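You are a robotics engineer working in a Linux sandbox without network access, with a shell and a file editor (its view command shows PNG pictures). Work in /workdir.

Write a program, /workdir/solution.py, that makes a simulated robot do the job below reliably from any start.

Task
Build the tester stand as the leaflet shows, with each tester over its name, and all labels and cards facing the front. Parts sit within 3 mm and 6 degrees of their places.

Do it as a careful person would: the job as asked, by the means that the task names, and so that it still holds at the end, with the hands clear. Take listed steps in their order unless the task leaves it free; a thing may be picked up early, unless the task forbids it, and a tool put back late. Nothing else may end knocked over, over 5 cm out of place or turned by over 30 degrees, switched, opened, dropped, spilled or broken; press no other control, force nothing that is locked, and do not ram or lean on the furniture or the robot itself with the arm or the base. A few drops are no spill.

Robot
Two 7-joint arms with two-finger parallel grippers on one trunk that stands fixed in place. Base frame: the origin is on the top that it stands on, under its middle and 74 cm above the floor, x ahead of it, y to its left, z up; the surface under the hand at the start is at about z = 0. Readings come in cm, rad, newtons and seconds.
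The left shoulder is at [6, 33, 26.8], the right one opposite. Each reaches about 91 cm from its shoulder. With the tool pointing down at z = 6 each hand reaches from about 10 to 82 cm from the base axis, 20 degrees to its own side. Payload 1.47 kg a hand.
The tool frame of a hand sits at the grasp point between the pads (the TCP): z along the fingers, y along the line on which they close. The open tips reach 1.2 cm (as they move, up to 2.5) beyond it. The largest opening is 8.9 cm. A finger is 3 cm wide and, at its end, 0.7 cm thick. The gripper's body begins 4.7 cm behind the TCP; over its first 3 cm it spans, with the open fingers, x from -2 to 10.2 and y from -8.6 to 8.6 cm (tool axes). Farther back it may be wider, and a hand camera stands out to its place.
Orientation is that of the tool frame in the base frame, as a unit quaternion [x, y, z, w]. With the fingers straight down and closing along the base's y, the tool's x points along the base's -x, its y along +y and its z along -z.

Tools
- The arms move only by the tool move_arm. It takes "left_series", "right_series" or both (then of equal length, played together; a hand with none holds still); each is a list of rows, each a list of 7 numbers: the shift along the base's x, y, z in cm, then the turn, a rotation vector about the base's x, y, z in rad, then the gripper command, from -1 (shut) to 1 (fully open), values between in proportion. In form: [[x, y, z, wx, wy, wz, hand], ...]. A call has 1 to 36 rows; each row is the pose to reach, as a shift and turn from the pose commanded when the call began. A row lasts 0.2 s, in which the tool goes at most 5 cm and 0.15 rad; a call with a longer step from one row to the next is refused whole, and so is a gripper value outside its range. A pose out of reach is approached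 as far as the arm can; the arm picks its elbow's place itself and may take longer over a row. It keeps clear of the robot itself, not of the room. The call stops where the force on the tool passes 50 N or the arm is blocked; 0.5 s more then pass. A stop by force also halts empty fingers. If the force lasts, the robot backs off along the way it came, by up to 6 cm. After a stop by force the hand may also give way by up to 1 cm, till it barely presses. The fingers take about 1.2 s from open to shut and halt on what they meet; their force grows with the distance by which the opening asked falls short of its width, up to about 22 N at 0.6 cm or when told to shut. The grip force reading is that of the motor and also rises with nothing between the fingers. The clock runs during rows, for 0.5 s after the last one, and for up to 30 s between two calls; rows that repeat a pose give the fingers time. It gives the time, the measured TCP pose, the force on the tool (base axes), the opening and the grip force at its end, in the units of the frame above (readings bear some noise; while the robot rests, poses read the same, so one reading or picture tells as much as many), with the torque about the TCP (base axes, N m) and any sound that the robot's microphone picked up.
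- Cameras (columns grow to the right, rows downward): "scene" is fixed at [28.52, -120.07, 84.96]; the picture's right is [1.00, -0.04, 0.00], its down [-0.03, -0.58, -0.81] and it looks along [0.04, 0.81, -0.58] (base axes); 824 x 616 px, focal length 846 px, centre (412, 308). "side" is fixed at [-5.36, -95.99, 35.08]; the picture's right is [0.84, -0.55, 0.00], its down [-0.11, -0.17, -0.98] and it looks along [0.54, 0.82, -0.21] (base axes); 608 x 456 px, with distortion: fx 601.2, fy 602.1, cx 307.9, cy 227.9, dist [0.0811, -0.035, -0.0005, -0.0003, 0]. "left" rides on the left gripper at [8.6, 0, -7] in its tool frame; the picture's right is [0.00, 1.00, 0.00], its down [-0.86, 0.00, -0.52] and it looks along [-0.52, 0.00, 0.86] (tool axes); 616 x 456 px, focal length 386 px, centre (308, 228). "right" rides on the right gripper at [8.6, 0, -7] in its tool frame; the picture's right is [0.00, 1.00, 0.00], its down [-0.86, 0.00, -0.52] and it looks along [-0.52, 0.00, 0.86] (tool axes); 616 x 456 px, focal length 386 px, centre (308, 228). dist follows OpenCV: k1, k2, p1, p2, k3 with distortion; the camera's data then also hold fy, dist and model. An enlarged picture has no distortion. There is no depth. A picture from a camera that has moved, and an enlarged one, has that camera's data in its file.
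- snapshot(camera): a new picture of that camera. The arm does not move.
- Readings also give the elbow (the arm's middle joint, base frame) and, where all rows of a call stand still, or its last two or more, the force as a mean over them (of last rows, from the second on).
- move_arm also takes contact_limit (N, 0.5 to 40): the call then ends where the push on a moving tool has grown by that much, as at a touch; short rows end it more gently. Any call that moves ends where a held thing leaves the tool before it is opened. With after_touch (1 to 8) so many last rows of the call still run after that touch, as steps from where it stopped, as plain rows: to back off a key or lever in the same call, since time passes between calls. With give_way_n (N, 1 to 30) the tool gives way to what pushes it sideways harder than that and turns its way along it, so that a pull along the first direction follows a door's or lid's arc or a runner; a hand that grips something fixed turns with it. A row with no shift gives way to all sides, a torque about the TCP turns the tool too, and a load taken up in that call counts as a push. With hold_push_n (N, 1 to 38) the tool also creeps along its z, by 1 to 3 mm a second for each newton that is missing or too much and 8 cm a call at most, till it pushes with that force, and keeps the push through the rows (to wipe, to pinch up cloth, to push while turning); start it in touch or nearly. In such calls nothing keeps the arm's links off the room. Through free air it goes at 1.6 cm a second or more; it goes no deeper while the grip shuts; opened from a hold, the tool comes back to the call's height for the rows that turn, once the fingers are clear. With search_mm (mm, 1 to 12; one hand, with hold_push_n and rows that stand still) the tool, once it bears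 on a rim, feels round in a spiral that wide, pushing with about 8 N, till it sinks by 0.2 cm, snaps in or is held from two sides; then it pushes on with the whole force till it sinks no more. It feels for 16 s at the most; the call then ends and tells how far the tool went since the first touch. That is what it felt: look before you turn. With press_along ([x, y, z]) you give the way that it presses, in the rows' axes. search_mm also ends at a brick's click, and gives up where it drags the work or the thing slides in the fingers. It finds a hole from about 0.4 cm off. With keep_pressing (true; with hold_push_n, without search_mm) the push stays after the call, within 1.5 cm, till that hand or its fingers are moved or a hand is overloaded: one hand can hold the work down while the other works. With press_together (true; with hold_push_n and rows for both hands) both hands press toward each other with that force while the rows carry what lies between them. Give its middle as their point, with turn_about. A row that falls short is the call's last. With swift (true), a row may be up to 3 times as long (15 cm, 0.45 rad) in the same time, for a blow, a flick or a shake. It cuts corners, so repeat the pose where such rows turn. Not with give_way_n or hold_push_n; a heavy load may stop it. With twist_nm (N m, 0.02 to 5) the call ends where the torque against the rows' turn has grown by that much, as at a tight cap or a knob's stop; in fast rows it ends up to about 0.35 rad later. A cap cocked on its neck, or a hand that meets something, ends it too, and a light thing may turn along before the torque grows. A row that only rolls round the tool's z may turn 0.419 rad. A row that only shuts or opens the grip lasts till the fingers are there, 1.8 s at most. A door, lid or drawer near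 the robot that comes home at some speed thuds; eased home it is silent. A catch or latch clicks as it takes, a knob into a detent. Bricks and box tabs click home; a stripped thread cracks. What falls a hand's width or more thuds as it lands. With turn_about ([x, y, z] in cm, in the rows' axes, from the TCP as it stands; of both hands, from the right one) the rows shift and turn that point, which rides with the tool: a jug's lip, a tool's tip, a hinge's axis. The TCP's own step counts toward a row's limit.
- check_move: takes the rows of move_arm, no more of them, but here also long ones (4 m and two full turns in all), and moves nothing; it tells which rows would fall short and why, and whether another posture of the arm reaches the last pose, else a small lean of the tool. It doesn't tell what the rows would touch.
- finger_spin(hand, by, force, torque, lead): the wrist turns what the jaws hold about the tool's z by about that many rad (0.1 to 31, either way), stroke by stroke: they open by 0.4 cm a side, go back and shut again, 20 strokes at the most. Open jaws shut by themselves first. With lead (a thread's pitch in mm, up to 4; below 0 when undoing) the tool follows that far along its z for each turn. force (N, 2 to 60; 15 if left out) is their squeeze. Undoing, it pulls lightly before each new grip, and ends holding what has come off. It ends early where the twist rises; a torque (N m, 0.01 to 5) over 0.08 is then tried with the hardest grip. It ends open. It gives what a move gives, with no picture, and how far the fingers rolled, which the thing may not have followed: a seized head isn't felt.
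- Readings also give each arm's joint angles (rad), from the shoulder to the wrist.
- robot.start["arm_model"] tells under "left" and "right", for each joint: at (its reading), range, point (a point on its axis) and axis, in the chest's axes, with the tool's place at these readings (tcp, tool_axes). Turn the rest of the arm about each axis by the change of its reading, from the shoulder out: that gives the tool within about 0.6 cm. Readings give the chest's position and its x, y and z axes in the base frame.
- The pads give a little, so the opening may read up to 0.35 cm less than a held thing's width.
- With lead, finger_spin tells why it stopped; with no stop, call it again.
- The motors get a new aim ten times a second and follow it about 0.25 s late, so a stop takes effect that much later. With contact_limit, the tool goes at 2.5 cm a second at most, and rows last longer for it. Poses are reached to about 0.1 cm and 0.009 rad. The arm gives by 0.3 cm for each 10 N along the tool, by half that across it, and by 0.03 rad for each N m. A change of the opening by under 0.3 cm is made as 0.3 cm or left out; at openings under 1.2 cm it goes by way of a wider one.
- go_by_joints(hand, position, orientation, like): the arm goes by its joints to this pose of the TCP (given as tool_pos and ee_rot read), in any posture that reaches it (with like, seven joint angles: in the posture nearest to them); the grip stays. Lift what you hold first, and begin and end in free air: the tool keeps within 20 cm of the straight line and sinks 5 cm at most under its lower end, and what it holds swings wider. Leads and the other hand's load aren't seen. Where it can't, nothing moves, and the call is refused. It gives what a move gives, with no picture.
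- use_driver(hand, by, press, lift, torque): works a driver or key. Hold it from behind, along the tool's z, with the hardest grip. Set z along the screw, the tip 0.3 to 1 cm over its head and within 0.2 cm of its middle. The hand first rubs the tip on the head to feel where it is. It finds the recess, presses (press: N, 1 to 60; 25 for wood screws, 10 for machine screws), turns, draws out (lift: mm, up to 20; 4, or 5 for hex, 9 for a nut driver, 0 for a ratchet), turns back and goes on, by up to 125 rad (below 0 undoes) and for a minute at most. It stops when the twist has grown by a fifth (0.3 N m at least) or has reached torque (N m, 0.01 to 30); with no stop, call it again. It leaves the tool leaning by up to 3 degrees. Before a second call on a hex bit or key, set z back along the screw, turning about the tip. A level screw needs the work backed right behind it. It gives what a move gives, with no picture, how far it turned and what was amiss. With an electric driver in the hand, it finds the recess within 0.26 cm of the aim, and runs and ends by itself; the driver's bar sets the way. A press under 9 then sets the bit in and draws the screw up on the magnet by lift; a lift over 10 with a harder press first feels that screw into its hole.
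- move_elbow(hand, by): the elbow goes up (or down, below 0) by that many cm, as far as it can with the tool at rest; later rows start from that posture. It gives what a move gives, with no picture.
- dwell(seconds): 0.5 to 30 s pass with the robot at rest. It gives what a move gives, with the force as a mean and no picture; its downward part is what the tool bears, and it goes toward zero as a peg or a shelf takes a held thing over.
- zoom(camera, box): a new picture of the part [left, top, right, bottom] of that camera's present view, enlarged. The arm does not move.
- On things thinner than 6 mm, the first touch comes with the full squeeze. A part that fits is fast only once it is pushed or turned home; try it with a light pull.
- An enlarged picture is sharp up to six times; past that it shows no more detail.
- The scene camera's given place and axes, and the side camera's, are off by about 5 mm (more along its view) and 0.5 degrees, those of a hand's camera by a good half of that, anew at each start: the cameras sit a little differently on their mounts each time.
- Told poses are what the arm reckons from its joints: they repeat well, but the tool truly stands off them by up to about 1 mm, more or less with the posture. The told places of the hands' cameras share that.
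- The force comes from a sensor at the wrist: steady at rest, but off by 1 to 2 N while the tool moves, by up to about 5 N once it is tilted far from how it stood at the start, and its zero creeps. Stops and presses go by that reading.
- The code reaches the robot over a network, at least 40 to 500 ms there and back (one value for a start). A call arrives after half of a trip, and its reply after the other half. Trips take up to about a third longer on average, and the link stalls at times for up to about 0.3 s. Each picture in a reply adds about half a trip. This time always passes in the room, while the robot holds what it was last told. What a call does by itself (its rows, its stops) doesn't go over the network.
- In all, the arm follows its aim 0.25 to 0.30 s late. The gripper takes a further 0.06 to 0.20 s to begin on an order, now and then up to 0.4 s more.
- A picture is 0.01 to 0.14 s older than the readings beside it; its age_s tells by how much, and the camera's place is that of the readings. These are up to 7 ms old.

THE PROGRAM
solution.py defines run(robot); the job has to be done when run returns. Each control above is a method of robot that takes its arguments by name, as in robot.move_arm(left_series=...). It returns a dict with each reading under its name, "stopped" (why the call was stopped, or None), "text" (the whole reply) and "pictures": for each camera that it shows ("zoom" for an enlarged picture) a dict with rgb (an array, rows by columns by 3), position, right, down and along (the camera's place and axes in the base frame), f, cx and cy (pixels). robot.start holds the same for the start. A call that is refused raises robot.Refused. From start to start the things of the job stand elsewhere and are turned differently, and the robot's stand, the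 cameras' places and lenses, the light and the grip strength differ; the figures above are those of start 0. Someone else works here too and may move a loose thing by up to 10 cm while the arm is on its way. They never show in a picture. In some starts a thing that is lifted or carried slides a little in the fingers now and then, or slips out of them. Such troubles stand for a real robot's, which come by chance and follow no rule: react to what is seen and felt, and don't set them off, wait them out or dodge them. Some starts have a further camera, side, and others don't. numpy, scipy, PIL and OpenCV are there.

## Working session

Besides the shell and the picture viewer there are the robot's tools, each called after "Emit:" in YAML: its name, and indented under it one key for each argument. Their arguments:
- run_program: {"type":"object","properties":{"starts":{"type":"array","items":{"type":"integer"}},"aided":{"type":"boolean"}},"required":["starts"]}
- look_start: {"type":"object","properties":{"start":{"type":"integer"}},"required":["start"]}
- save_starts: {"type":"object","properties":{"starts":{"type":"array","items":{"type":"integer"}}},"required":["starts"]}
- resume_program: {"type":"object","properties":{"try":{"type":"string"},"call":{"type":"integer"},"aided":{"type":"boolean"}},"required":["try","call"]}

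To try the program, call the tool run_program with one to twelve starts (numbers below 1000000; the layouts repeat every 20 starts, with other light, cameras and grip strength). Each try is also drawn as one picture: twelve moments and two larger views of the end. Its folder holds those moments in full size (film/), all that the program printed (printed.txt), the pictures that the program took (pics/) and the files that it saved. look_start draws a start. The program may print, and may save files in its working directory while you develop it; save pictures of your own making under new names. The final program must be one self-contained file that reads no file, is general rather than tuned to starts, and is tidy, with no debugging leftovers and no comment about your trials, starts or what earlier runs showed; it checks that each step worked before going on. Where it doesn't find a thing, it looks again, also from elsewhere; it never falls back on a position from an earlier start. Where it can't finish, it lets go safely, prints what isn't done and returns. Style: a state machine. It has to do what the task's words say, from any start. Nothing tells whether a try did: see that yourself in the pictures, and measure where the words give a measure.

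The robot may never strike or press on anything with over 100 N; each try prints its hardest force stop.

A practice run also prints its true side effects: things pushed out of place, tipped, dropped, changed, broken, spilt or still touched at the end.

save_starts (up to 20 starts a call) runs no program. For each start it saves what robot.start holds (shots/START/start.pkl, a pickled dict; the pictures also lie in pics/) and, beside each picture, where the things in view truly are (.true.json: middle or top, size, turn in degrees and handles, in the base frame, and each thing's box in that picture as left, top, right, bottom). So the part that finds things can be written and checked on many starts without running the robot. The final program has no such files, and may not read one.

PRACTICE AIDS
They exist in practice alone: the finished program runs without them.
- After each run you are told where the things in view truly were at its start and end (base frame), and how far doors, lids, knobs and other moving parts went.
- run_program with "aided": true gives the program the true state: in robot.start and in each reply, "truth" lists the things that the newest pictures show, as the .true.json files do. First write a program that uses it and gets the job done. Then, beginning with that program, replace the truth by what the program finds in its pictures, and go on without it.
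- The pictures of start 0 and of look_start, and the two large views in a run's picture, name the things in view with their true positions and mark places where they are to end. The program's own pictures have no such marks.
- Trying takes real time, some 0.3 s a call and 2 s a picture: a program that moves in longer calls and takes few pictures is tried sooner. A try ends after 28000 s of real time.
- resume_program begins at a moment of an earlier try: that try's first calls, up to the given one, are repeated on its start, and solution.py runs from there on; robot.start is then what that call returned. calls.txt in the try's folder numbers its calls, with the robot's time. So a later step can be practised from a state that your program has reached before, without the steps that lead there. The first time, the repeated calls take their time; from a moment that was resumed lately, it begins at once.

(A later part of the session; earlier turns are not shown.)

View /workdir/runs/002_start0/pics/003_right.png

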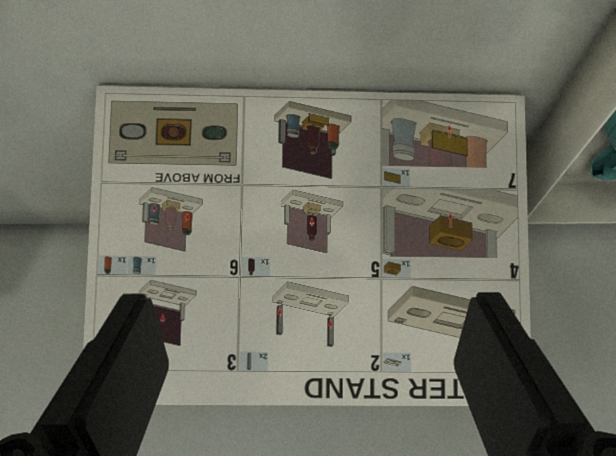

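View /workdir/runs/002_start0/pics/001_zoom.png

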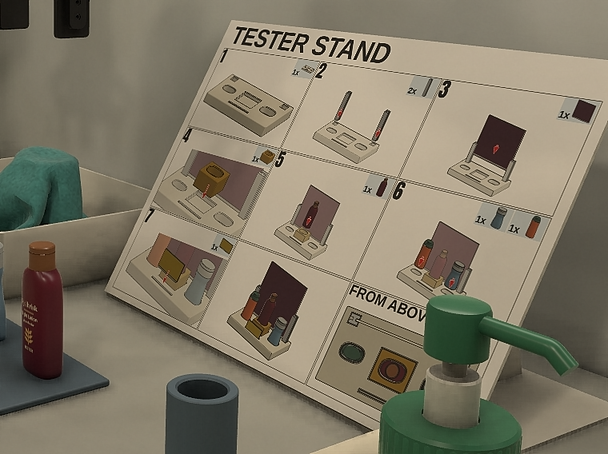

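```bash
cd /workdir; python3 -c "
import cv2,numpy as np
p='runs/002_start0/pics/'
a=[cv2.imread(p+f'00{i}_zoom.png')[::-1,::-1] for i in (7,6,5,4)]
cv2.imwrite('v/a.png',np.vstack([np.hstack(a[:2]),np.hstack(a[2:])]))
a=[cv2.imread(p+f)[::-1,::-1] for f in ('012_left.png','014_left.png','010_right.png')]
cv2.imwrite('v/b.png',np.hstack(a))
"
```

```text
(no output)
```

View /workdir/v/a.png

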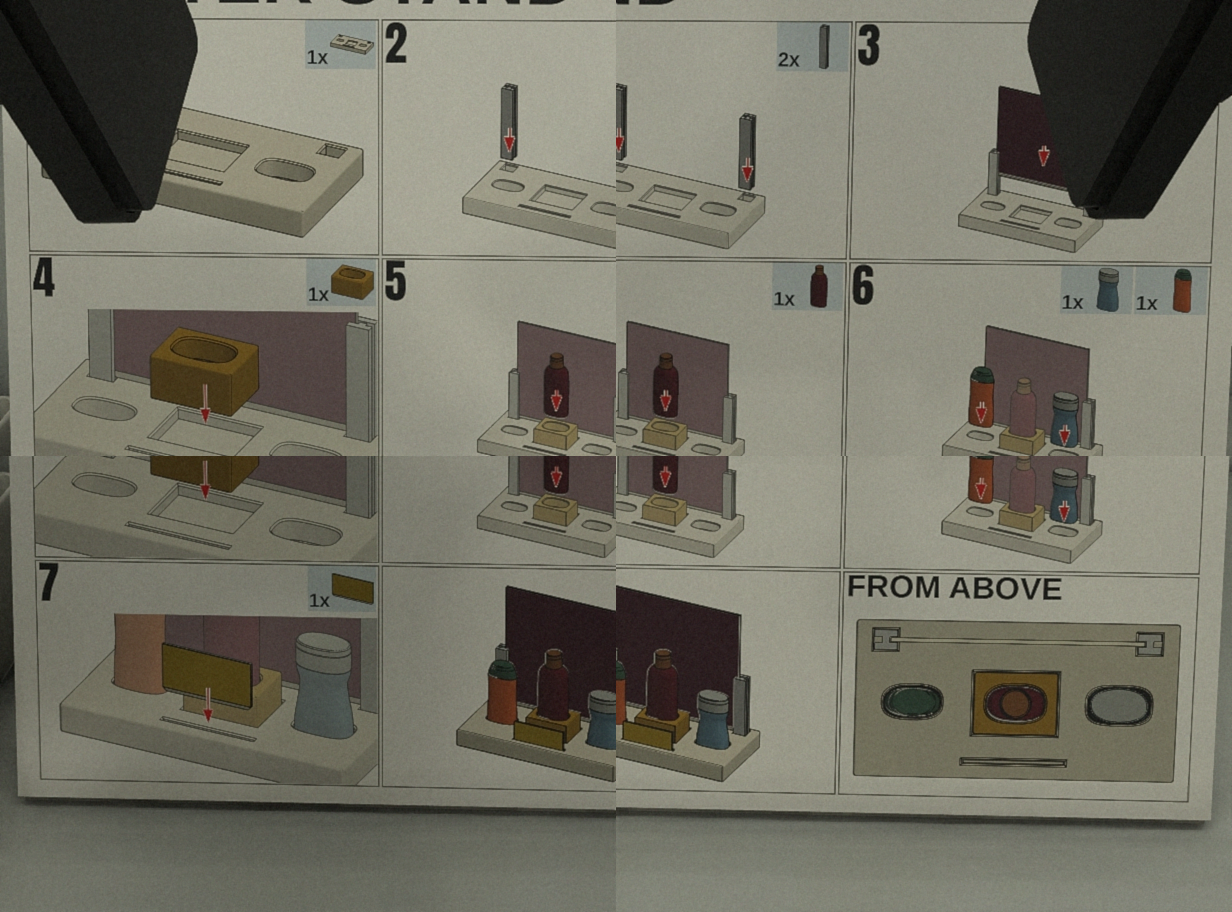

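View /workdir/v/b.png

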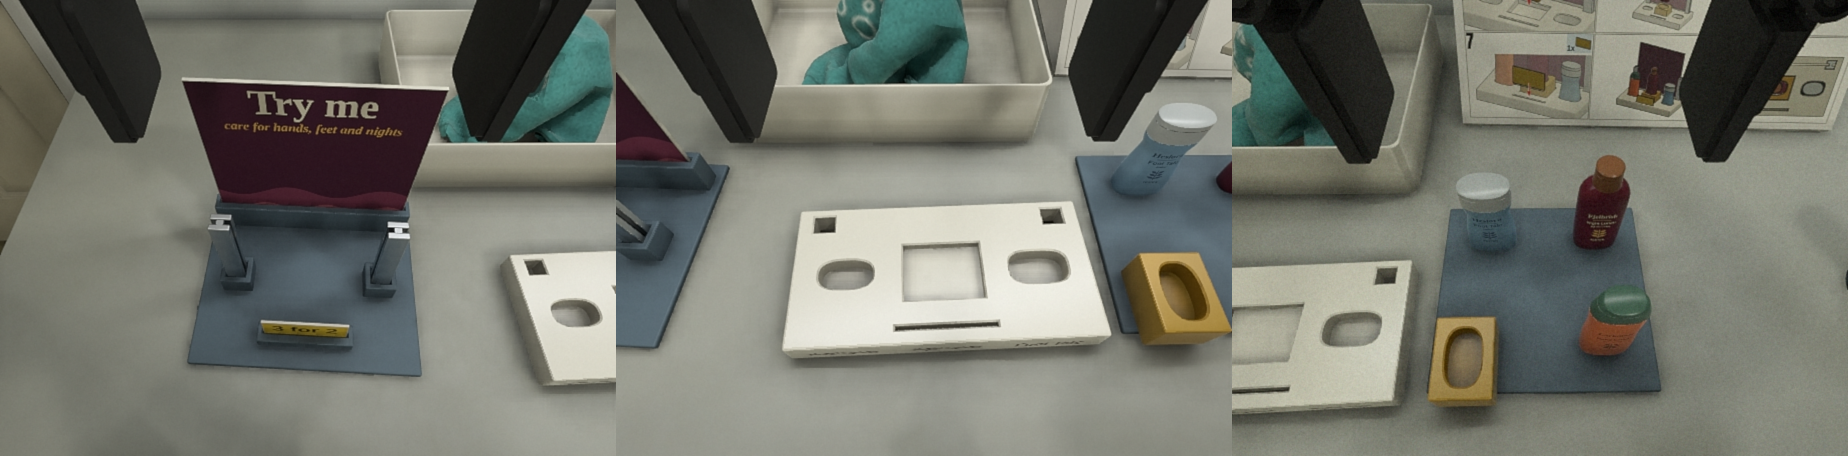

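```bash
cd /workdir; mkdir -p dev; cat > dev/plib.py <<'EOF'
import numpy as np, pickle
from scipy.spatial.transform import Rotation as R
D=R.from_quat([0,1,0,0])
def ori(yaw=0,lean=0,side=0):
    return R.from_euler('z',yaw,degrees=True)*R.from_euler('x',side,degrees=True)*R.from_euler('y',-lean,degrees=True)*D
class P:
    def __init__(s,robot):
        s.r=robot; s.st=robot.start; s.g={'left':1,'right':1}; s.log=[]
        s.cmd={h:(np.array(s.st[h+'_tool_pos']),R.from_quat(s.st[h+'_ee_rot'])) for h in s.g}
        s.truth={}
        for t in s.st.get('truth') or []: s.truth.setdefault(t['name'],[]).append(t)
    def go(s,hand,p=None,rot=None,g=None,hold=0,step=4,**kw):
        p0,r0=s.cmd[hand]
        p=p0 if p is None else np.array(p,float); rot=r0 if rot is None else rot
        if g is not None: s.g[hand]=g
        d=p-p0; w=(rot*r0.inv()).as_rotvec()
        n=int(max(np.linalg.norm(d)/step,np.linalg.norm(w)/0.13))+1
        rows=[list(d*(i+1)/n)+list(w*(i+1)/n)+[s.g[hand]] for i in range(n)]
        rows+=[rows[-1]]*hold
        s.st=s.r.move_arm(**{hand+'_series':rows},**kw)
        st=s.st
        s.cmd[hand]=(p,rot)
        pm,rm=np.array(st[hand+'_tool_pos']),R.from_quat(st[hand+'_ee_rot'])
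        if st['stopped']: s.cmd[hand]=(pm,rm)
        print(hand,'t',st['time_s'],'pos',pm,'err',np.round(pm-p,2),np.round(np.degrees((rm*rot.inv()).as_rotvec()),1),'F',st[hand+'_contact_force'],'w',st[hand+'_grip_width'],st[hand+'_gripper_force'],'q',st[hand+'_joint angles'],st['stopped'] or '')
        return st
    def snap(s,cam,tag=''):
        r=s.r.snapshot(camera=cam); s.keep(r,cam,cam,tag); return r['pictures'][cam]
    def keep(s,r,key,cam,tag):
        s.log.append(dict(tag=tag,cam=cam,pic=r['pictures'][key],st={k:v for k,v in s.st.items() if k not in('pictures','text')},rk=[k for k in r]))
    def zoom(s,cam,box,tag=''):
        r=s.r.zoom(camera=cam,box=[int(b) for b in box]); s.keep(r,'zoom',cam,tag); return r['pictures']['zoom']
    def campose(s,cam):
        if cam in('left','right'):
            p=np.array(s.st[cam+'_tool_pos']); r=R.from_quat(s.st[cam+'_ee_rot'])
            return dict(position=p+r.apply([8.6,0,-7]),right=r.apply([0,1,0]),down=r.apply([-.856,0,-.517]),along=r.apply([-.517,0,.856]),f=385.7,cx=308,cy=228,W=616,H=456)
        c=dict(s.r.start['pictures'][cam]); c['H'],c['W']=c['rgb'].shape[:2]; return c
    def zoom_at(s,cam,X,size,tag=''):
        c=s.campose(cam); d=np.array(X)-c['position']; z=d@c['along']
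        u=c['cx']+c['f']*(d@c['right'])/z; v=c['cy']+c['f']*(d@c['down'])/z
        w=min(c['W'],c['f']*size/z); h=w*c['H']/c['W']
        l=np.clip(u-w/2,0,c['W']-w); t=np.clip(v-h/2,0,c['H']-h)
        return s.zoom(cam,[l,t,l+w,t+h],tag)
    def look(s,hand,X,dist,rot,up=0):
        a=np.radians(up)
        ray=rot.apply(np.cos(a)*np.array([-.517,0,.856])+np.sin(a)*np.array([.856,0,.517]))
        return s.go(hand,np.array(X)-dist*ray-rot.apply([8.6,0,-7]),rot,hold=1)
    def save(s): pickle.dump(s.log,open('log.pkl','wb'))
EOF
cat > dev/p1.py <<'EOF'
def run(robot):
    p=P(robot)
    c=robot.start['pictures']['side']['position']
    X=np.array([30,-22,27.])
    az=np.degrees(np.arctan2(X[1]-c[1],X[0]-c[0]))
    p.go('left',[35,30,35],ori())
    p.go('right',X,ori(az-90),hold=1)
    p.zoom_at('side',X+[0,0,10],40,'gy')
    p.go('right',X,ori(az),hold=1)
    p.zoom_at('side',X+[0,0,10],40,'gx_open')
    for w in (6.6,4,2,0):
        p.go('right',g=w/8.9*2-1,hold=5)
        p.zoom_at('side',X+[0,0,7],26,'gx_%s'%w)
        p.snap('right','f_%s'%w)
    p.go('right',X,ori(az-90),hold=1)
    p.zoom_at('side',X+[0,0,10],40,'gy_shut')
    p.save()
EOF
cat dev/plib.py dev/p1.py > solution.py
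```

```text
(no output)
```

Emit:
run_program:
  starts: [0]
  aided: true

```text
start 0: the program ran to its end; ended at 23 s after 19 calls; force stops 0; side effects: none; picture: runs/003_start0/film.png
truly, at the start (base frame, cm): tester stand middle [27.4, -1.3, 1.2], turned -88.0 degrees; plinth middle [25.0, -17.7, 2.2], turned -179.0 degrees; night lotion tester middle [36.3, -28.3, 5.9], turned -90.0 degrees; hand lotion tester middle [26.7, -28.3, 5.4], turned -90.0 degrees; foot talc tester middle [36.3, -19.0, 4.8], turned -90.0 degrees; grooved post middle [31.0, 35.4, 5.8], turned -93.0 degrees; grooved post middle [30.3, 22.4, 5.8], turned -93.0 degrees; header card middle [37.3, 28.5, 9.3], turned -93.0 degrees; price ticket middle [25.4, 29.2, 2.7], turned -93.0 degrees; tester board middle [31.5, -23.5, 0.3], turned -90.0 degrees; tester stand leaflet middle [60.8, -35.9, 13.3], turned -92.0 degrees; baby t-shirt middle [54.1, 3.0, 3.8], its own corners (two of the hem, then the upper outer ends) [[49.3, -0.6, 0.6], [52.6, 0.8, 0.6], [62.3, -2.1, 1.1], [50.5, 12.2, 0.5]], the middle of its top edge [62.2, 7.5, 1.1], 24% lying open; card board middle [31.2, 28.9, 1.9], turned -93.0 degrees; linen basket middle [53.5, 4.0, 3.5], turned -90.0 degrees
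truly, at the end (base frame, cm): tester stand middle [27.4, -1.3, 1.2], turned -88.0 degrees; plinth middle [25.0, -17.7, 2.2], turned -179.0 degrees; night lotion tester middle [36.3, -28.3, 5.9], turned -90.0 degrees; hand lotion tester middle [26.7, -28.3, 5.4], turned -90.0 degrees; foot talc tester middle [36.3, -19.0, 4.8], turned -90.0 degrees; grooved post middle [31.0, 35.4, 5.8], turned -93.0 degrees; grooved post middle [30.3, 22.4, 5.8], turned -93.0 degrees; header card middle [37.3, 28.5, 9.3], turned -93.0 degrees; tester board middle [31.5, -23.5, 0.3], turned -90.0 degrees; card board middle [31.2, 28.9, 1.9], turned -93.0 degrees; tester stand leaflet middle [60.8, -35.9, 13.3], turned -92.0 degrees; baby t-shirt middle [54.1, 3.0, 3.8], its own corners (two of the hem, then the upper outer ends) [[49.3, -0.6, 0.6], [52.6, 0.8, 0.6], [62.3, -2.1, 1.1], [50.5, 12.2, 0.5]], the middle of its top edge [62.2, 7.5, 1.1], 24% lying open; linen basket middle [53.5, 4.0, 3.5], turned -90.0 degrees
left t 1.3 pos [34.97 29.99 35.01] err [-0.03 -0.01  0.01] [-0.1 -0.2  0. ] F [-0.1, 0.2, -0.3] w 8.88 0.2 q [1.197, -0.909, -0.635, 2.215, -0.494, 1.707, -2.443] 
right t 3.0 pos [ 29.94 -22.04  27.  ] err [-0.06 -0.04  0.  ] [ 0.1 -0.1 -0.2] F [0.2, 0.1, 0.1] w 8.88 0.0 q [1.059, -0.869, -0.452, 2.539, -0.344, 1.424, -1.885] 
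right t 6.8 pos [ 29.96 -22.05  27.  ] err [-0.04 -0.05  0.  ] [0.2 0.1 0.1] F [0.0, 0.0, -0.1] w 8.88 0.0 q [1.67, -1.223, -0.74, 2.482, -0.693, 1.728, -3.03] 
right t 9.3 pos [ 29.96 -22.06  27.  ] err [-0.04 -0.06  0.  ] [0.  0.2 0.1] F [0.1, 0.0, -0.1] w 6.59 0.1 q [1.669, -1.223, -0.738, 2.482, -0.693, 1.728, -3.03] 
right t 12.3 pos [ 29.96 -22.06  27.  ] err [-0.04 -0.06  0.  ] [0.  0.2 0.1] F [0.1, 0.1, -0.1] w 4.0 0.1 q [1.669, -1.223, -0.738, 2.482, -0.693, 1.728, -3.03] 
right t 15.4 pos [ 29.96 -22.06  26.99] err [-0.04 -0.06 -0.01] [0.  0.2 0.1] F [0.1, -0.1, 0.0] w 2.0 0.0 q [1.669, -1.223, -0.738, 2.482, -0.693, 1.728, -3.03] 
right t 18.2 pos [ 29.96 -22.06  26.99] err [-0.04 -0.06 -0.01] [0.  0.2 0.1] F [0.0, 0.0, 0.0] w 0.0 18.0 q [1.669, -1.223, -0.738, 2.482, -0.693, 1.728, -3.03] 
right t 22.2 pos [ 30.   -22.05  27.04] err [ 0.   -0.05  0.04] [-0.1  0.  -0.2] F [0.1, 0.0, 0.4] w 0.0 17.9 q [1.293, -0.963, -0.592, 2.519, -0.478, 1.508, -1.731]
```

```bash
cd /workdir; ls runs/003_start0; python3 -c "
import pickle,numpy as np,cv2
from scipy.spatial.transform import Rotation as R
L=pickle.load(open('runs/003_start0/log.pkl','rb'))
print(L[0]['rk'])
out=[]
for e in L:
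    if not e['tag'].startswith('g'): continue
    c=e['pic']; p=np.array(e['st']['right_tool_pos']); r=R.from_quat(e['st']['right_ee_rot'])
    ax=r.apply([1,0,0]) if e['tag'].startswith('gy') else r.apply([0,1,0])
    big=e['tag'] in('gy','gy_shut')
    S=20 if big else 20
    a=np.arange(-13,13,1/S) if big else np.arange(-10,10,1/S); z=np.arange(-22,3,1/S)
    A,Z=np.meshgrid(a,z)
    X=p+A[...,None]*ax+Z[...,None]*r.apply([0,0,1])-c['position']
    w=X@c['along']; u=c['cx']+c['f']*(X@c['right'])/w; v=c['cy']+c['f']*(X@c['down'])/w
    im=cv2.remap(c['rgb'][:,:,::-1].copy(),u.astype('f4'),v.astype('f4'),cv2.INTER_LINEAR)
    im=(255*(im/255.)**0.6).astype('u1')
    for k in range(-22,14,2):
        x=int((k-a[0])*S); y=int((k-z[0])*S)
        for yy in range(0,im.shape[0],2*S):
            if 0<=x<im.shape[1]: cv2.circle(im,(x,yy),1,(0,0,255),-1)
        cv2.putText(im,str(k),(x-6,12),0,.35,(255,0,0)); cv2.putText(im,str(k),(0,y+4),0,.35,(255,0,0))
    out.append(im)
cv2.imwrite('v/a.png',np.hstack([out[-1],out[1],out[3],out[5]]))
"
```

```text
calls.txt
film
film.png
log.pkl
pics
printed.txt
solution.py
['stopped', 'text', '2.02 times; it has an f, cx and cy of its own', 'truth', 'pictures']
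```

View /workdir/v/a.png

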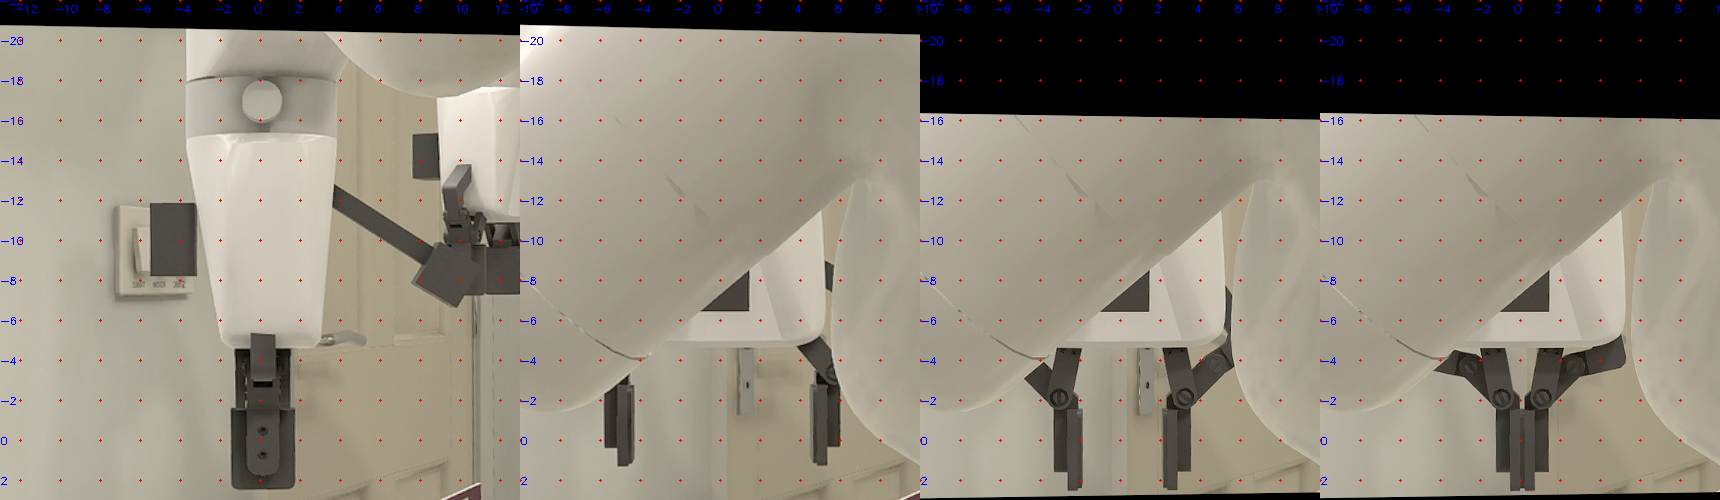

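```bash
cd /workdir; cat > dev/p2.py <<'EOF'
def run(robot):
    p=P(robot)
    T=p.truth
    S=np.array(T['tester stand'][0]['centre'])+[0,0,1.2]; a=np.radians(T['tester stand'][0]['yaw'])
    U=np.array([np.cos(a),np.sin(a),0]); V=np.array([-np.sin(a),np.cos(a),0])
    p.go('right',[35,-35,32],ori())
    p.go('left',[33,20,32],ori())
    for i,(yaw,lean,d) in enumerate([(0,-20,27),(0,0,27),(0,25,27),(80,0,27),(-80,0,27)]):
        p.look('left',S,d,ori(yaw,lean),up=5)
        p.snap('left','stand%d'%i)
        for j,(u,v) in enumerate([(-7,1),(0,-1.5),(7,1)]):
            p.zoom_at('left',S+u*U+v*V,12,'stand%d_%d'%(i,j))
    C=np.array([31,29,5.])
    p.go('left',[24,10,30],ori())
    for i,(yaw,lean,d) in enumerate([(0,0,33),(0,20,30),(70,0,33),(-70,0,33)]):
        p.look('left',C,d,ori(yaw,lean),up=5)
        p.snap('left','card%d'%i)
        p.zoom_at('left',np.array(T['grooved post'][1]['centre'])+[0,0,5],6,'card%d_posttop'%i)
        p.zoom_at('left',np.array(T['grooved post'][1]['centre']),16,'card%d_post'%i)
        p.zoom_at('left',np.array(T['price ticket'][0]['centre']),11,'card%d_ticket'%i)
    p.go('left',[33,30,35],ori())
    C=np.array([31,-23,5.])
    for i,(yaw,lean,d) in enumerate([(0,25,28),(0,-25,28),(-85,20,28),(-170,0,30)]):
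        p.look('right',C,d,ori(yaw,lean),up=5)
        p.snap('right','t%d'%i)
        for n in ('night lotion tester','hand lotion tester','foot talc tester','plinth'):
            p.zoom_at('right',np.array(T[n][0]['centre']),16 if n!='plinth' else 10,'t%d_%s'%(i,n.split()[0]))
    p.save()
EOF
cat dev/plib.py dev/p2.py > solution.py
```

```text
(no output)
```

Emit:
run_program:
  starts: [0]
  aided: true

```text
start 0: the program ran to its end; ended at 60 s after 73 calls; force stops 0; side effects: none; picture: runs/004_start0/film.png
truly, at the start (base frame, cm): tester stand middle [27.4, -1.3, 1.2], turned -88.0 degrees; plinth middle [25.0, -17.7, 2.2], turned -179.0 degrees; night lotion tester middle [36.3, -28.3, 5.9], turned -90.0 degrees; hand lotion tester middle [26.7, -28.3, 5.4], turned -90.0 degrees; foot talc tester middle [36.3, -19.0, 4.8], turned -90.0 degrees; grooved post middle [31.0, 35.4, 5.8], turned -93.0 degrees; grooved post middle [30.3, 22.4, 5.8], turned -93.0 degrees; header card middle [37.3, 28.5, 9.3], turned -93.0 degrees; price ticket middle [25.4, 29.2, 2.7], turned -93.0 degrees; tester board middle [31.5, -23.5, 0.3], turned -90.0 degrees; tester stand leaflet middle [60.8, -35.9, 13.3], turned -92.0 degrees; baby t-shirt middle [54.1, 3.0, 3.8], its own corners (two of the hem, then the upper outer ends) [[49.3, -0.6, 0.6], [52.6, 0.8, 0.6], [62.3, -2.1, 1.1], [50.5, 12.2, 0.5]], the middle of its top edge [62.2, 7.5, 1.1], 24% lying open; card board middle [31.2, 28.9, 1.9], turned -93.0 degrees; linen basket middle [53.5, 4.0, 3.5], turned -90.0 degrees
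truly, at the end (base frame, cm): tester stand middle [27.4, -1.3, 1.2], turned -88.0 degrees; plinth middle [25.0, -17.7, 2.2], turned -179.0 degrees; night lotion tester middle [36.3, -28.3, 5.9], turned -90.0 degrees; hand lotion tester middle [26.7, -28.3, 5.4], turned -90.0 degrees; foot talc tester middle [36.3, -19.0, 4.8], turned -90.0 degrees; grooved post middle [31.0, 35.4, 5.8], turned -93.0 degrees; grooved post middle [30.3, 22.4, 5.8], turned -93.0 degrees; header card middle [37.3, 28.5, 9.3], turned -93.0 degrees; price ticket middle [25.4, 29.2, 2.7], turned -93.0 degrees; tester board middle [31.5, -23.5, 0.3], turned -90.0 degrees; tester stand leaflet middle [60.8, -35.9, 13.3], turned -92.0 degrees; card board middle [31.2, 28.9, 1.9], turned -93.0 degrees; baby t-shirt middle [54.1, 3.0, 3.8], its own corners (two of the hem, then the upper outer ends) [[49.3, -0.6, 0.6], [52.6, 0.8, 0.6], [62.3, -2.1, 1.1], [50.5, 12.2, 0.5]], the middle of its top edge [62.2, 7.5, 1.1], 24% lying open; linen basket middle [53.5, 4.0, 3.5], turned -90.0 degrees
0.1 q [1.314, -0.792, -0.579, 2.306, -0.405, 1.539, -2.244] 
left t 5.6 pos [30.22 -1.35 19.67] err [ 0.02 -0.05 -0.06] [ 0.2 -0.2  0.1] F [0.1, -0.3, -0.2] w 8.88 0.0 q [1.669, 0.077, -0.864, 2.058, 0.314, 1.299, -2.466] 
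left t 8.1 pos [24.11 -1.28 19.65] err [0.   0.02 0.01] [-0.2  0.   0.3] F [0.2, 0.1, -0.2] w 8.88 0.1 q [1.765, -0.3, -0.642, 2.382, -0.209, 1.009, -1.881] 
left t 10.8 pos [17.09 -1.33 16.62] err [-0.04 -0.03 -0.01] [-0.1 -0.2  0.1] F [0.2, 0.7, 0.1] w 8.88 0.2 q [1.73, -0.316, -0.239, 2.583, -0.651, 0.942, -1.23] 
left t 15.2 pos [26.83 -4.59 19.63] err [ 0.   -0.05 -0.01] [0. 0. 0.] F [-0.3, -0.1, 0.2] w 8.88 0.1 q [1.484, -0.105, -0.408, 2.241, -0.049, 0.997, -0.641] 
left t 21.5 pos [26.78  1.93 19.59] err [-0.05 -0.01 -0.05] [-0.2 -0.  -0.1] F [-0.2, 0.1, -0.2] w 8.88 0.0 q [2.18, -0.639, -1.063, 2.396, -0.602, 1.164, -3.06] 
left t 25.6 pos [24.01 10.04 30.05] err [0.01 0.04 0.05] [-0.3 -0.2  0.3] F [0.1, 0.0, 0.4] w 8.88 0.0 q [1.66, -0.791, -0.527, 2.388, -0.368, 1.473, -1.829] 
left t 27.5 pos [24.98 29.06 27.63] err [-0.09  0.06  0.  ] [-0.2 -0.1  0.2] F [-0.1, -0.1, 0.1] w 8.88 0.1 q [1.337, -1.382, -0.55, 2.601, -0.562, 1.841, -2.084] 
left t 29.6 pos [22.71 29.01 25.22] err [2.86 0.01 3.07] [-0.1 10.8  0.1] F [0.0, 0.2, 0.4] w 8.88 0.0 q [1.267, -1.576, -0.41, 2.794, -0.583, 1.819, -2.059] 
left t 33.6 pos [31.84 23.43 30.68] err [2.87 0.01 3.05] [-10.3   3.9  -0.1] F [-0.2, -0.1, -0.1] w 8.88 0.0 q [1.136, -0.927, -0.62, 2.405, -0.305, 1.494, -1.194] 
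left t 39.4 pos [31.89 34.6  30.68] err [2.92 0.02 3.05] [10.6  3.9 -0. ] F [0.2, -0.4, 0.2] w 8.88 0.1 q [1.955, -1.559, -0.649, 2.243, -0.846, 2.429, -3.035] 
left t 43.1 pos [35.89 30.03 38.05] err [2.89 0.03 3.05] [ 0.2 11.3  0.1] F [0.0, -0.3, -0.2] w 8.88 0.0 q [1.861, -1.15, -0.801, 1.887, -0.648, 2.176, -2.065] 
right t 45.2 pos [ 19.92 -22.99  19.88] err [-0.03  0.01  0.02] [ 0.  -0.2 -0.1] F [0.0, 0.4, -0.2] w 8.88 0.1 q [1.073, -1.709, 0.117, 3.131, -0.267, 1.504, -2.082] 
right t 48.9 pos [ 35.26 -22.98  23.02] err [-0.02  0.02  0.  ] [-0.2 -0.   0. ] F [0.1, -0.2, 0.3] w 8.88 0.0 q [1.166, -0.288, -0.84, 2.208, -0.054, 1.536, -2.738] 
right t 53.7 pos [ 30.1  -13.32  20.77] err [-0.05  0.01  0.  ] [0.1 0.1 0. ] F [-0.3, 0.0, -0.1] w 8.88 0.0 q [0.944, -0.326, -0.075, 2.416, -0.276, 1.314, -0.675] 
right t 58.3 pos [ 35.57 -22.24  24.96] err [ 0.03 -0.04  0.03] [-0.   0.1 -0.2] F [-0.2, 0.0, 0.0] w 8.88 0.1 q [0.572, -0.562, -0.187, 2.482, -0.105, 1.216, 0.278]
```

```bash
cd /workdir; cat > dev/mont.py <<'EOF'
import pickle,sys,numpy as np,cv2
def mont(ims,cols,path,labels=None):
    h=max(i.shape[0] for i in ims); w=max(i.shape[1] for i in ims)
    rows=(len(ims)+cols-1)//cols
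    o=np.zeros((rows*h,cols*w,3),'u1')
    for k,i in enumerate(ims):
        y,x=k//cols*h,k%cols*w
        o[y:y+i.shape[0],x:x+i.shape[1]]=i
        if labels: cv2.putText(o,str(labels[k]),(x+4,y+14),0,.5,(0,255,255),1)
    cv2.imwrite(path,o)
if __name__=='__main__':
    L={e['tag']:e for e in pickle.load(open(sys.argv[1]+'/log.pkl','rb'))}
    tags=sys.argv[3:]
    mont([(255*(L[t]['pic']['rgb'][::-1,::-1,::-1]/255.)**.8).astype('u1') for t in tags],int(sys.argv[2]),'v/a.png',tags)
EOF
python3 dev/mont.py runs/004_start0 3 stand0_0 stand0_1 stand0_2 stand2_0 stand2_1 stand2_2; cp v/a.png v/b.png;  python3 dev/mont.py runs/004_start0 3 card0_posttop card0_post card0_ticket card2 card2_post card2_ticket
```

```text
(no output)
```

View /workdir/v/b.png

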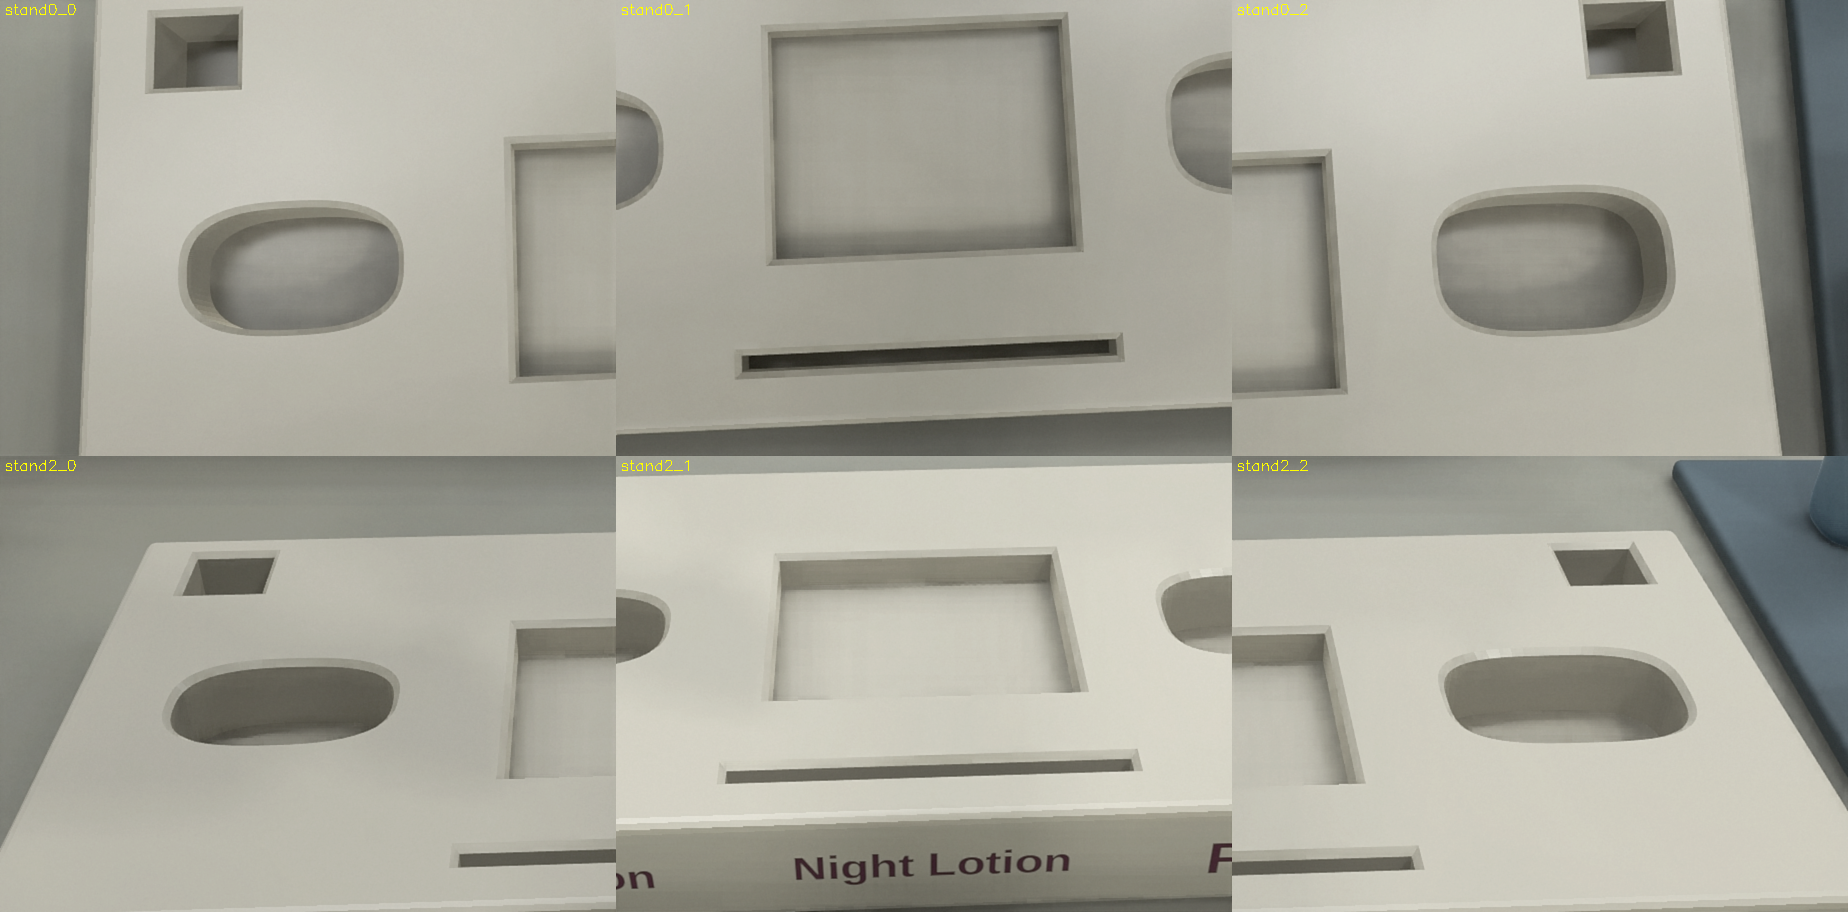

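View /workdir/v/a.png

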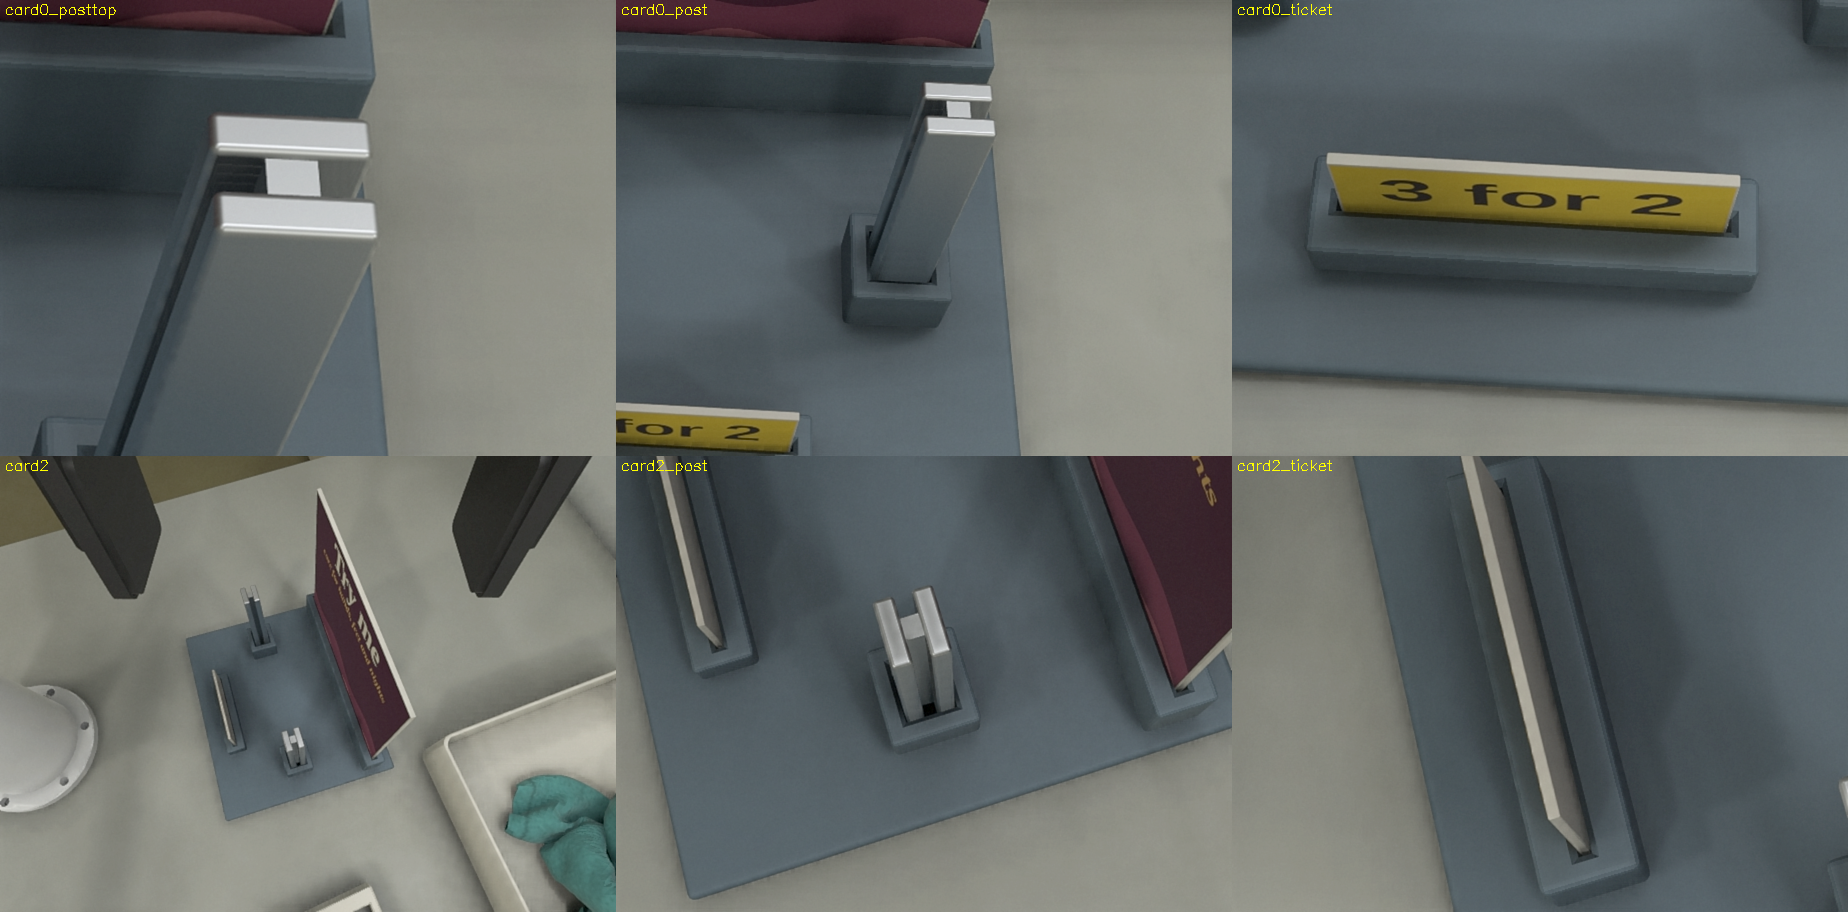

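```bash
cd /workdir; python3 dev/mont.py runs/004_start0 3 t0_night t0_hand t0_foot t3_night t3_hand t3_foot t1_plinth t1_hand t2
```

```text
(no output)
```

View /workdir/v/a.png

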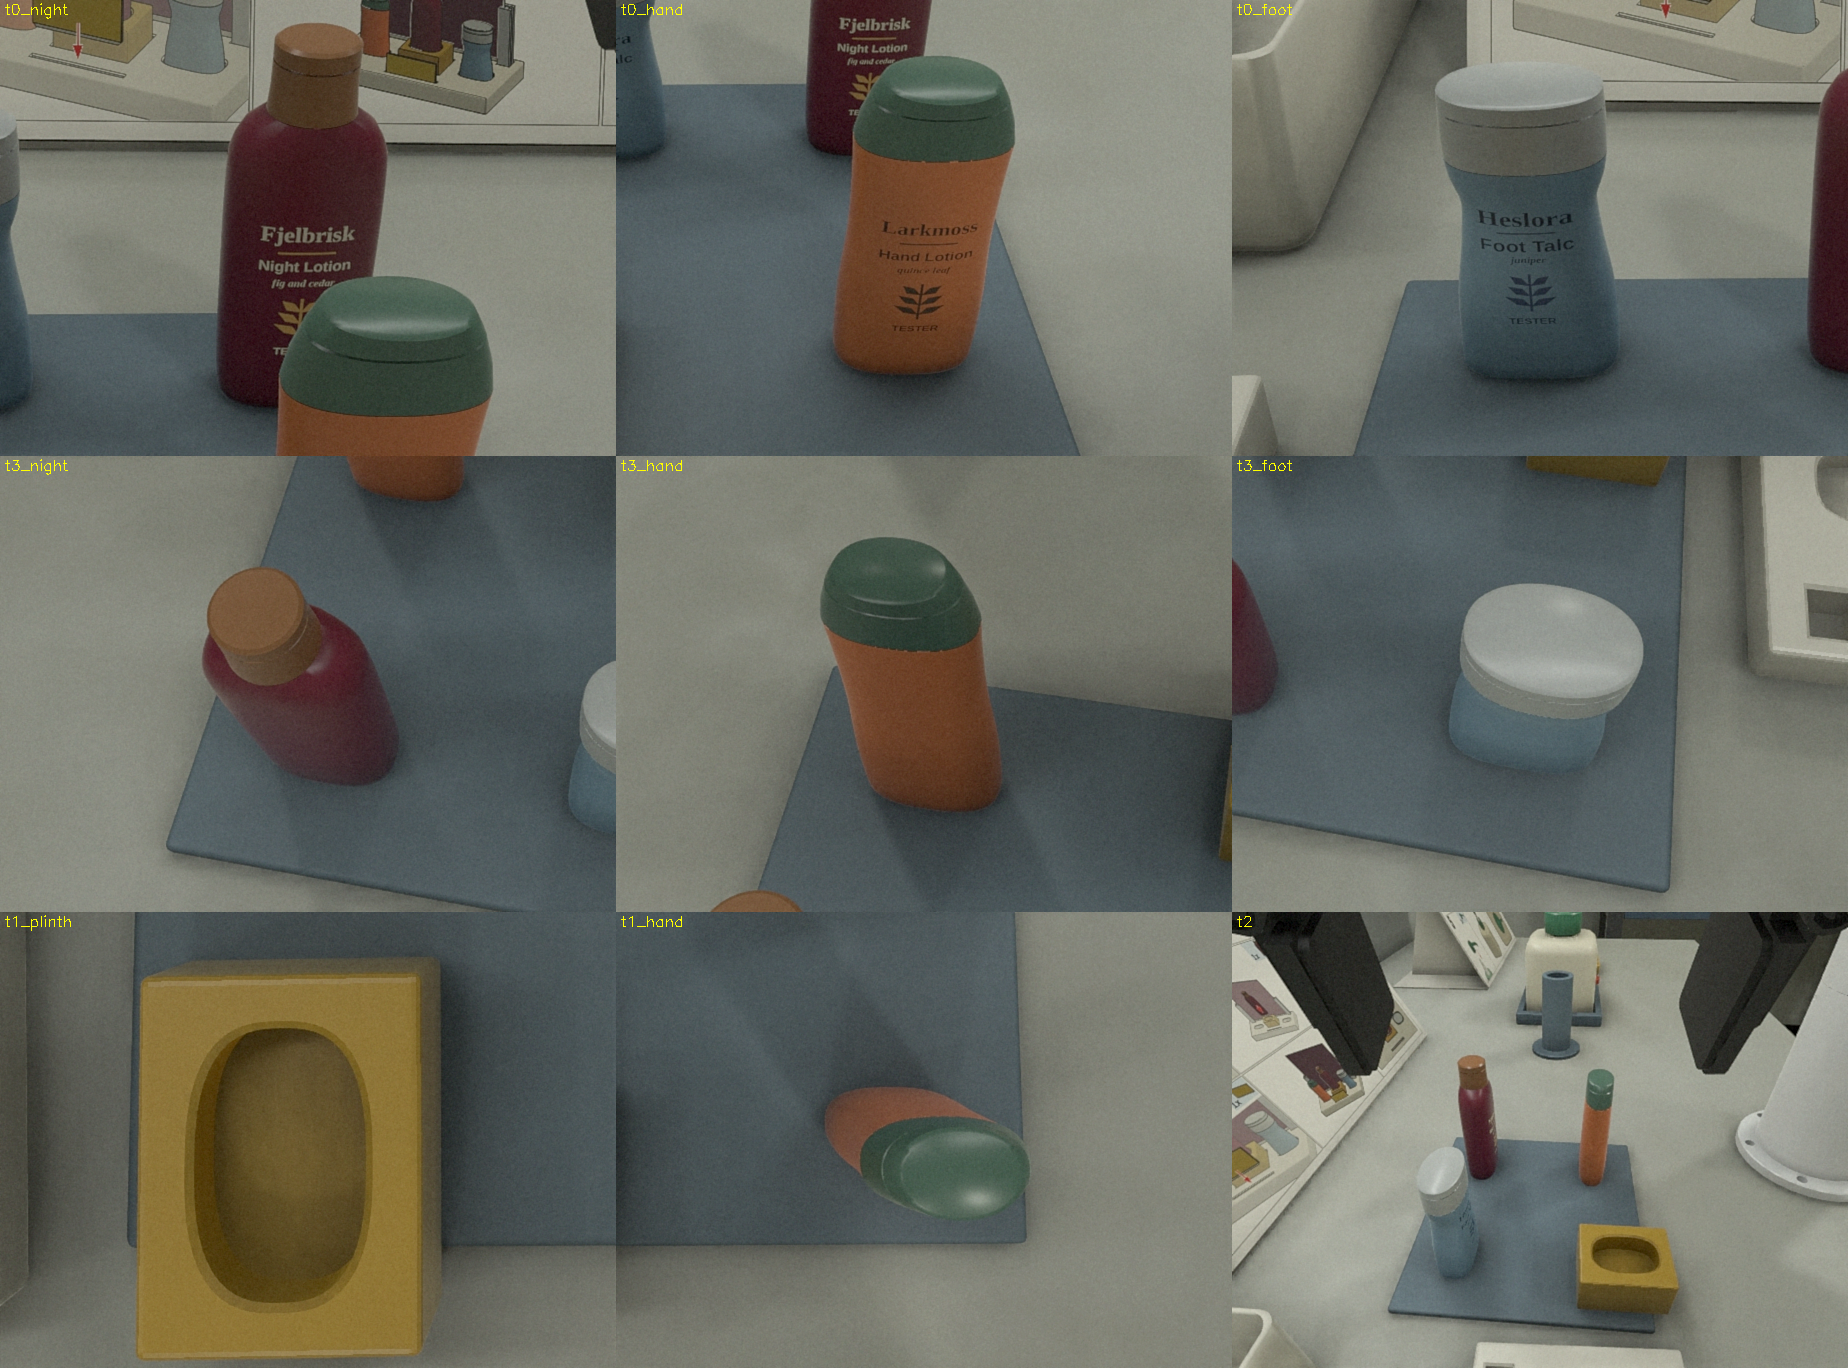

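```bash
cd /workdir; cat > dev/rect.py <<'EOF'
import pickle,numpy as np,cv2
def rect(c,O,A,B,ra,rb,S,grid=1):
    a=np.arange(ra[0],ra[1],1/S); b=np.arange(rb[1],rb[0],-1/S)
    AA,BB=np.meshgrid(a,b)
    X=np.array(O)+AA[...,None]*np.array(A)+BB[...,None]*np.array(B)-c['position']
    w=X@c['along']; u=c['cx']+c['f']*(X@c['right'])/w-.5; v=c['cy']+c['f']*(X@c['down'])/w-.5
    im=cv2.remap(c['rgb'][:,:,::-1].copy(),u.astype('f4'),v.astype('f4'),cv2.INTER_CUBIC)
    return im
def dots(im,ra,rb,S,grid=1):
    for x in np.arange(np.ceil(ra[0]),ra[1],grid):
        cv2.putText(im,'%g'%x,(int((x-ra[0])*S)-5,10),0,.35,(255,0,0))
        for y in np.arange(np.ceil(rb[0]),rb[1],grid):
            cv2.circle(im,(int(round((x-ra[0])*S)),int(round((rb[1]-y)*S))),1,(0,0,255),-1)
    for y in np.arange(np.ceil(rb[0]),rb[1],grid): cv2.putText(im,'%g'%y,(0,int((rb[1]-y)*S)+4),0,.35,(255,0,0))
    return im
EOF
python3 -c "
import sys; sys.path.insert(0,'dev')
from rect import *
L={e['tag']:e for e in pickle.load(open('runs/004_start0/log.pkl','rb'))}
a=np.radians(-88);U=[np.cos(a),np.sin(a),0];V=[-np.sin(a),np.cos(a),0]
ra,rb,S=(-12,12),(-6.5,6.5),50
o=rect(L['stand0']['pic'],[27.4,-1.3,2.4],U,V,ra,rb,S)
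for j in range(3):
    i=rect(L['stand0_%d'%j]['pic'],[27.4,-1.3,2.4],U,V,ra,rb,S); m=cv2.erode((i.sum(2)>0).astype('u1'),np.ones((7,7)))>0; o[m]=i[m]
cv2.imwrite('v/a.png',dots(o,ra,rb,S))
for t in ('stand0','stand0_0','stand0_1'): print({k:v for k,v in L[t]['pic'].items() if k!='rgb'})
"; sed -n 1,12p runs/004_start0/calls.txt; ls -l --time-style=full-iso runs/004_start0/ runs/003_start0/film.png
```

```text
{'position': array([24.43, -1.35, 29.2 ]), 'right': array([-1.e-04,  1.e+00,  4.e-03]), 'down': array([ 9.806e-01, -6.000e-04,  1.960e-01]), 'along': array([ 0.196 ,  0.0039, -0.9806]), 'f': 385.7, 'cx': 308.0, 'cy': 228.0, 'age_s': 0.04}
{'position': array([24.43, -1.35, 29.21]), 'right': array([-1.0e-04,  1.0e+00,  3.8e-03]), 'down': array([ 9.806e-01, -6.000e-04,  1.960e-01]), 'along': array([ 0.196 ,  0.0037, -0.9806]), 'f': 1385.0, 'cx': -49.3, 'cy': 316.0, 'age_s': 0.033}
{'position': array([24.43, -1.34, 29.21]), 'right': array([-1.0e-04,  1.0e+00,  3.6e-03]), 'down': array([ 9.806e-01, -6.000e-04,  1.960e-01]), 'along': array([ 0.196 ,  0.0035, -0.9806]), 'f': 1353.0, 'cx': 313.3, 'cy': 427.9, 'age_s': 0.026}
1 1.8 s move_arm
2 3.1 s move_arm
3 5.6 s move_arm
4 5.8 s snapshot
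5 6.0 s zoom
6 6.3 s zoom
7 6.5 s zoom
8 8.1 s move_arm
9 8.3 s snapshot
10 8.5 s zoom
11 8.8 s zoom
12 9.1 s zoom
-rw-r--r-- 1 agent agent 955432 1970-01-01 00:00:00.000000000 +0000 runs/003_start0/film.png

runs/004_start0/:
total 47384
-rw-r--r-- 1 agent agent     1194 1970-01-01 00:00:00.000000000 +0000 calls.txt
drwxr-xr-x 2 agent agent     4096 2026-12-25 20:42:42.260691780 +0000 film
-rw-r--r-- 1 agent agent  1223314 1970-01-01 00:00:00.000000000 +0000 film.png
-rw-r--r-- 1 agent agent 47271852 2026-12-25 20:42:37.260691541 +0000 log.pkl
drwxr-xr-x 2 agent agent     4096 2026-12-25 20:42:37.141806500 +0000 pics
-rw-r--r-- 1 agent agent     2765 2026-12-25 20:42:34.820412531 +0000 printed.txt
-rw-r--r-- 1 agent agent     4477 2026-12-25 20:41:49.844506002 +0000 solution.py
```

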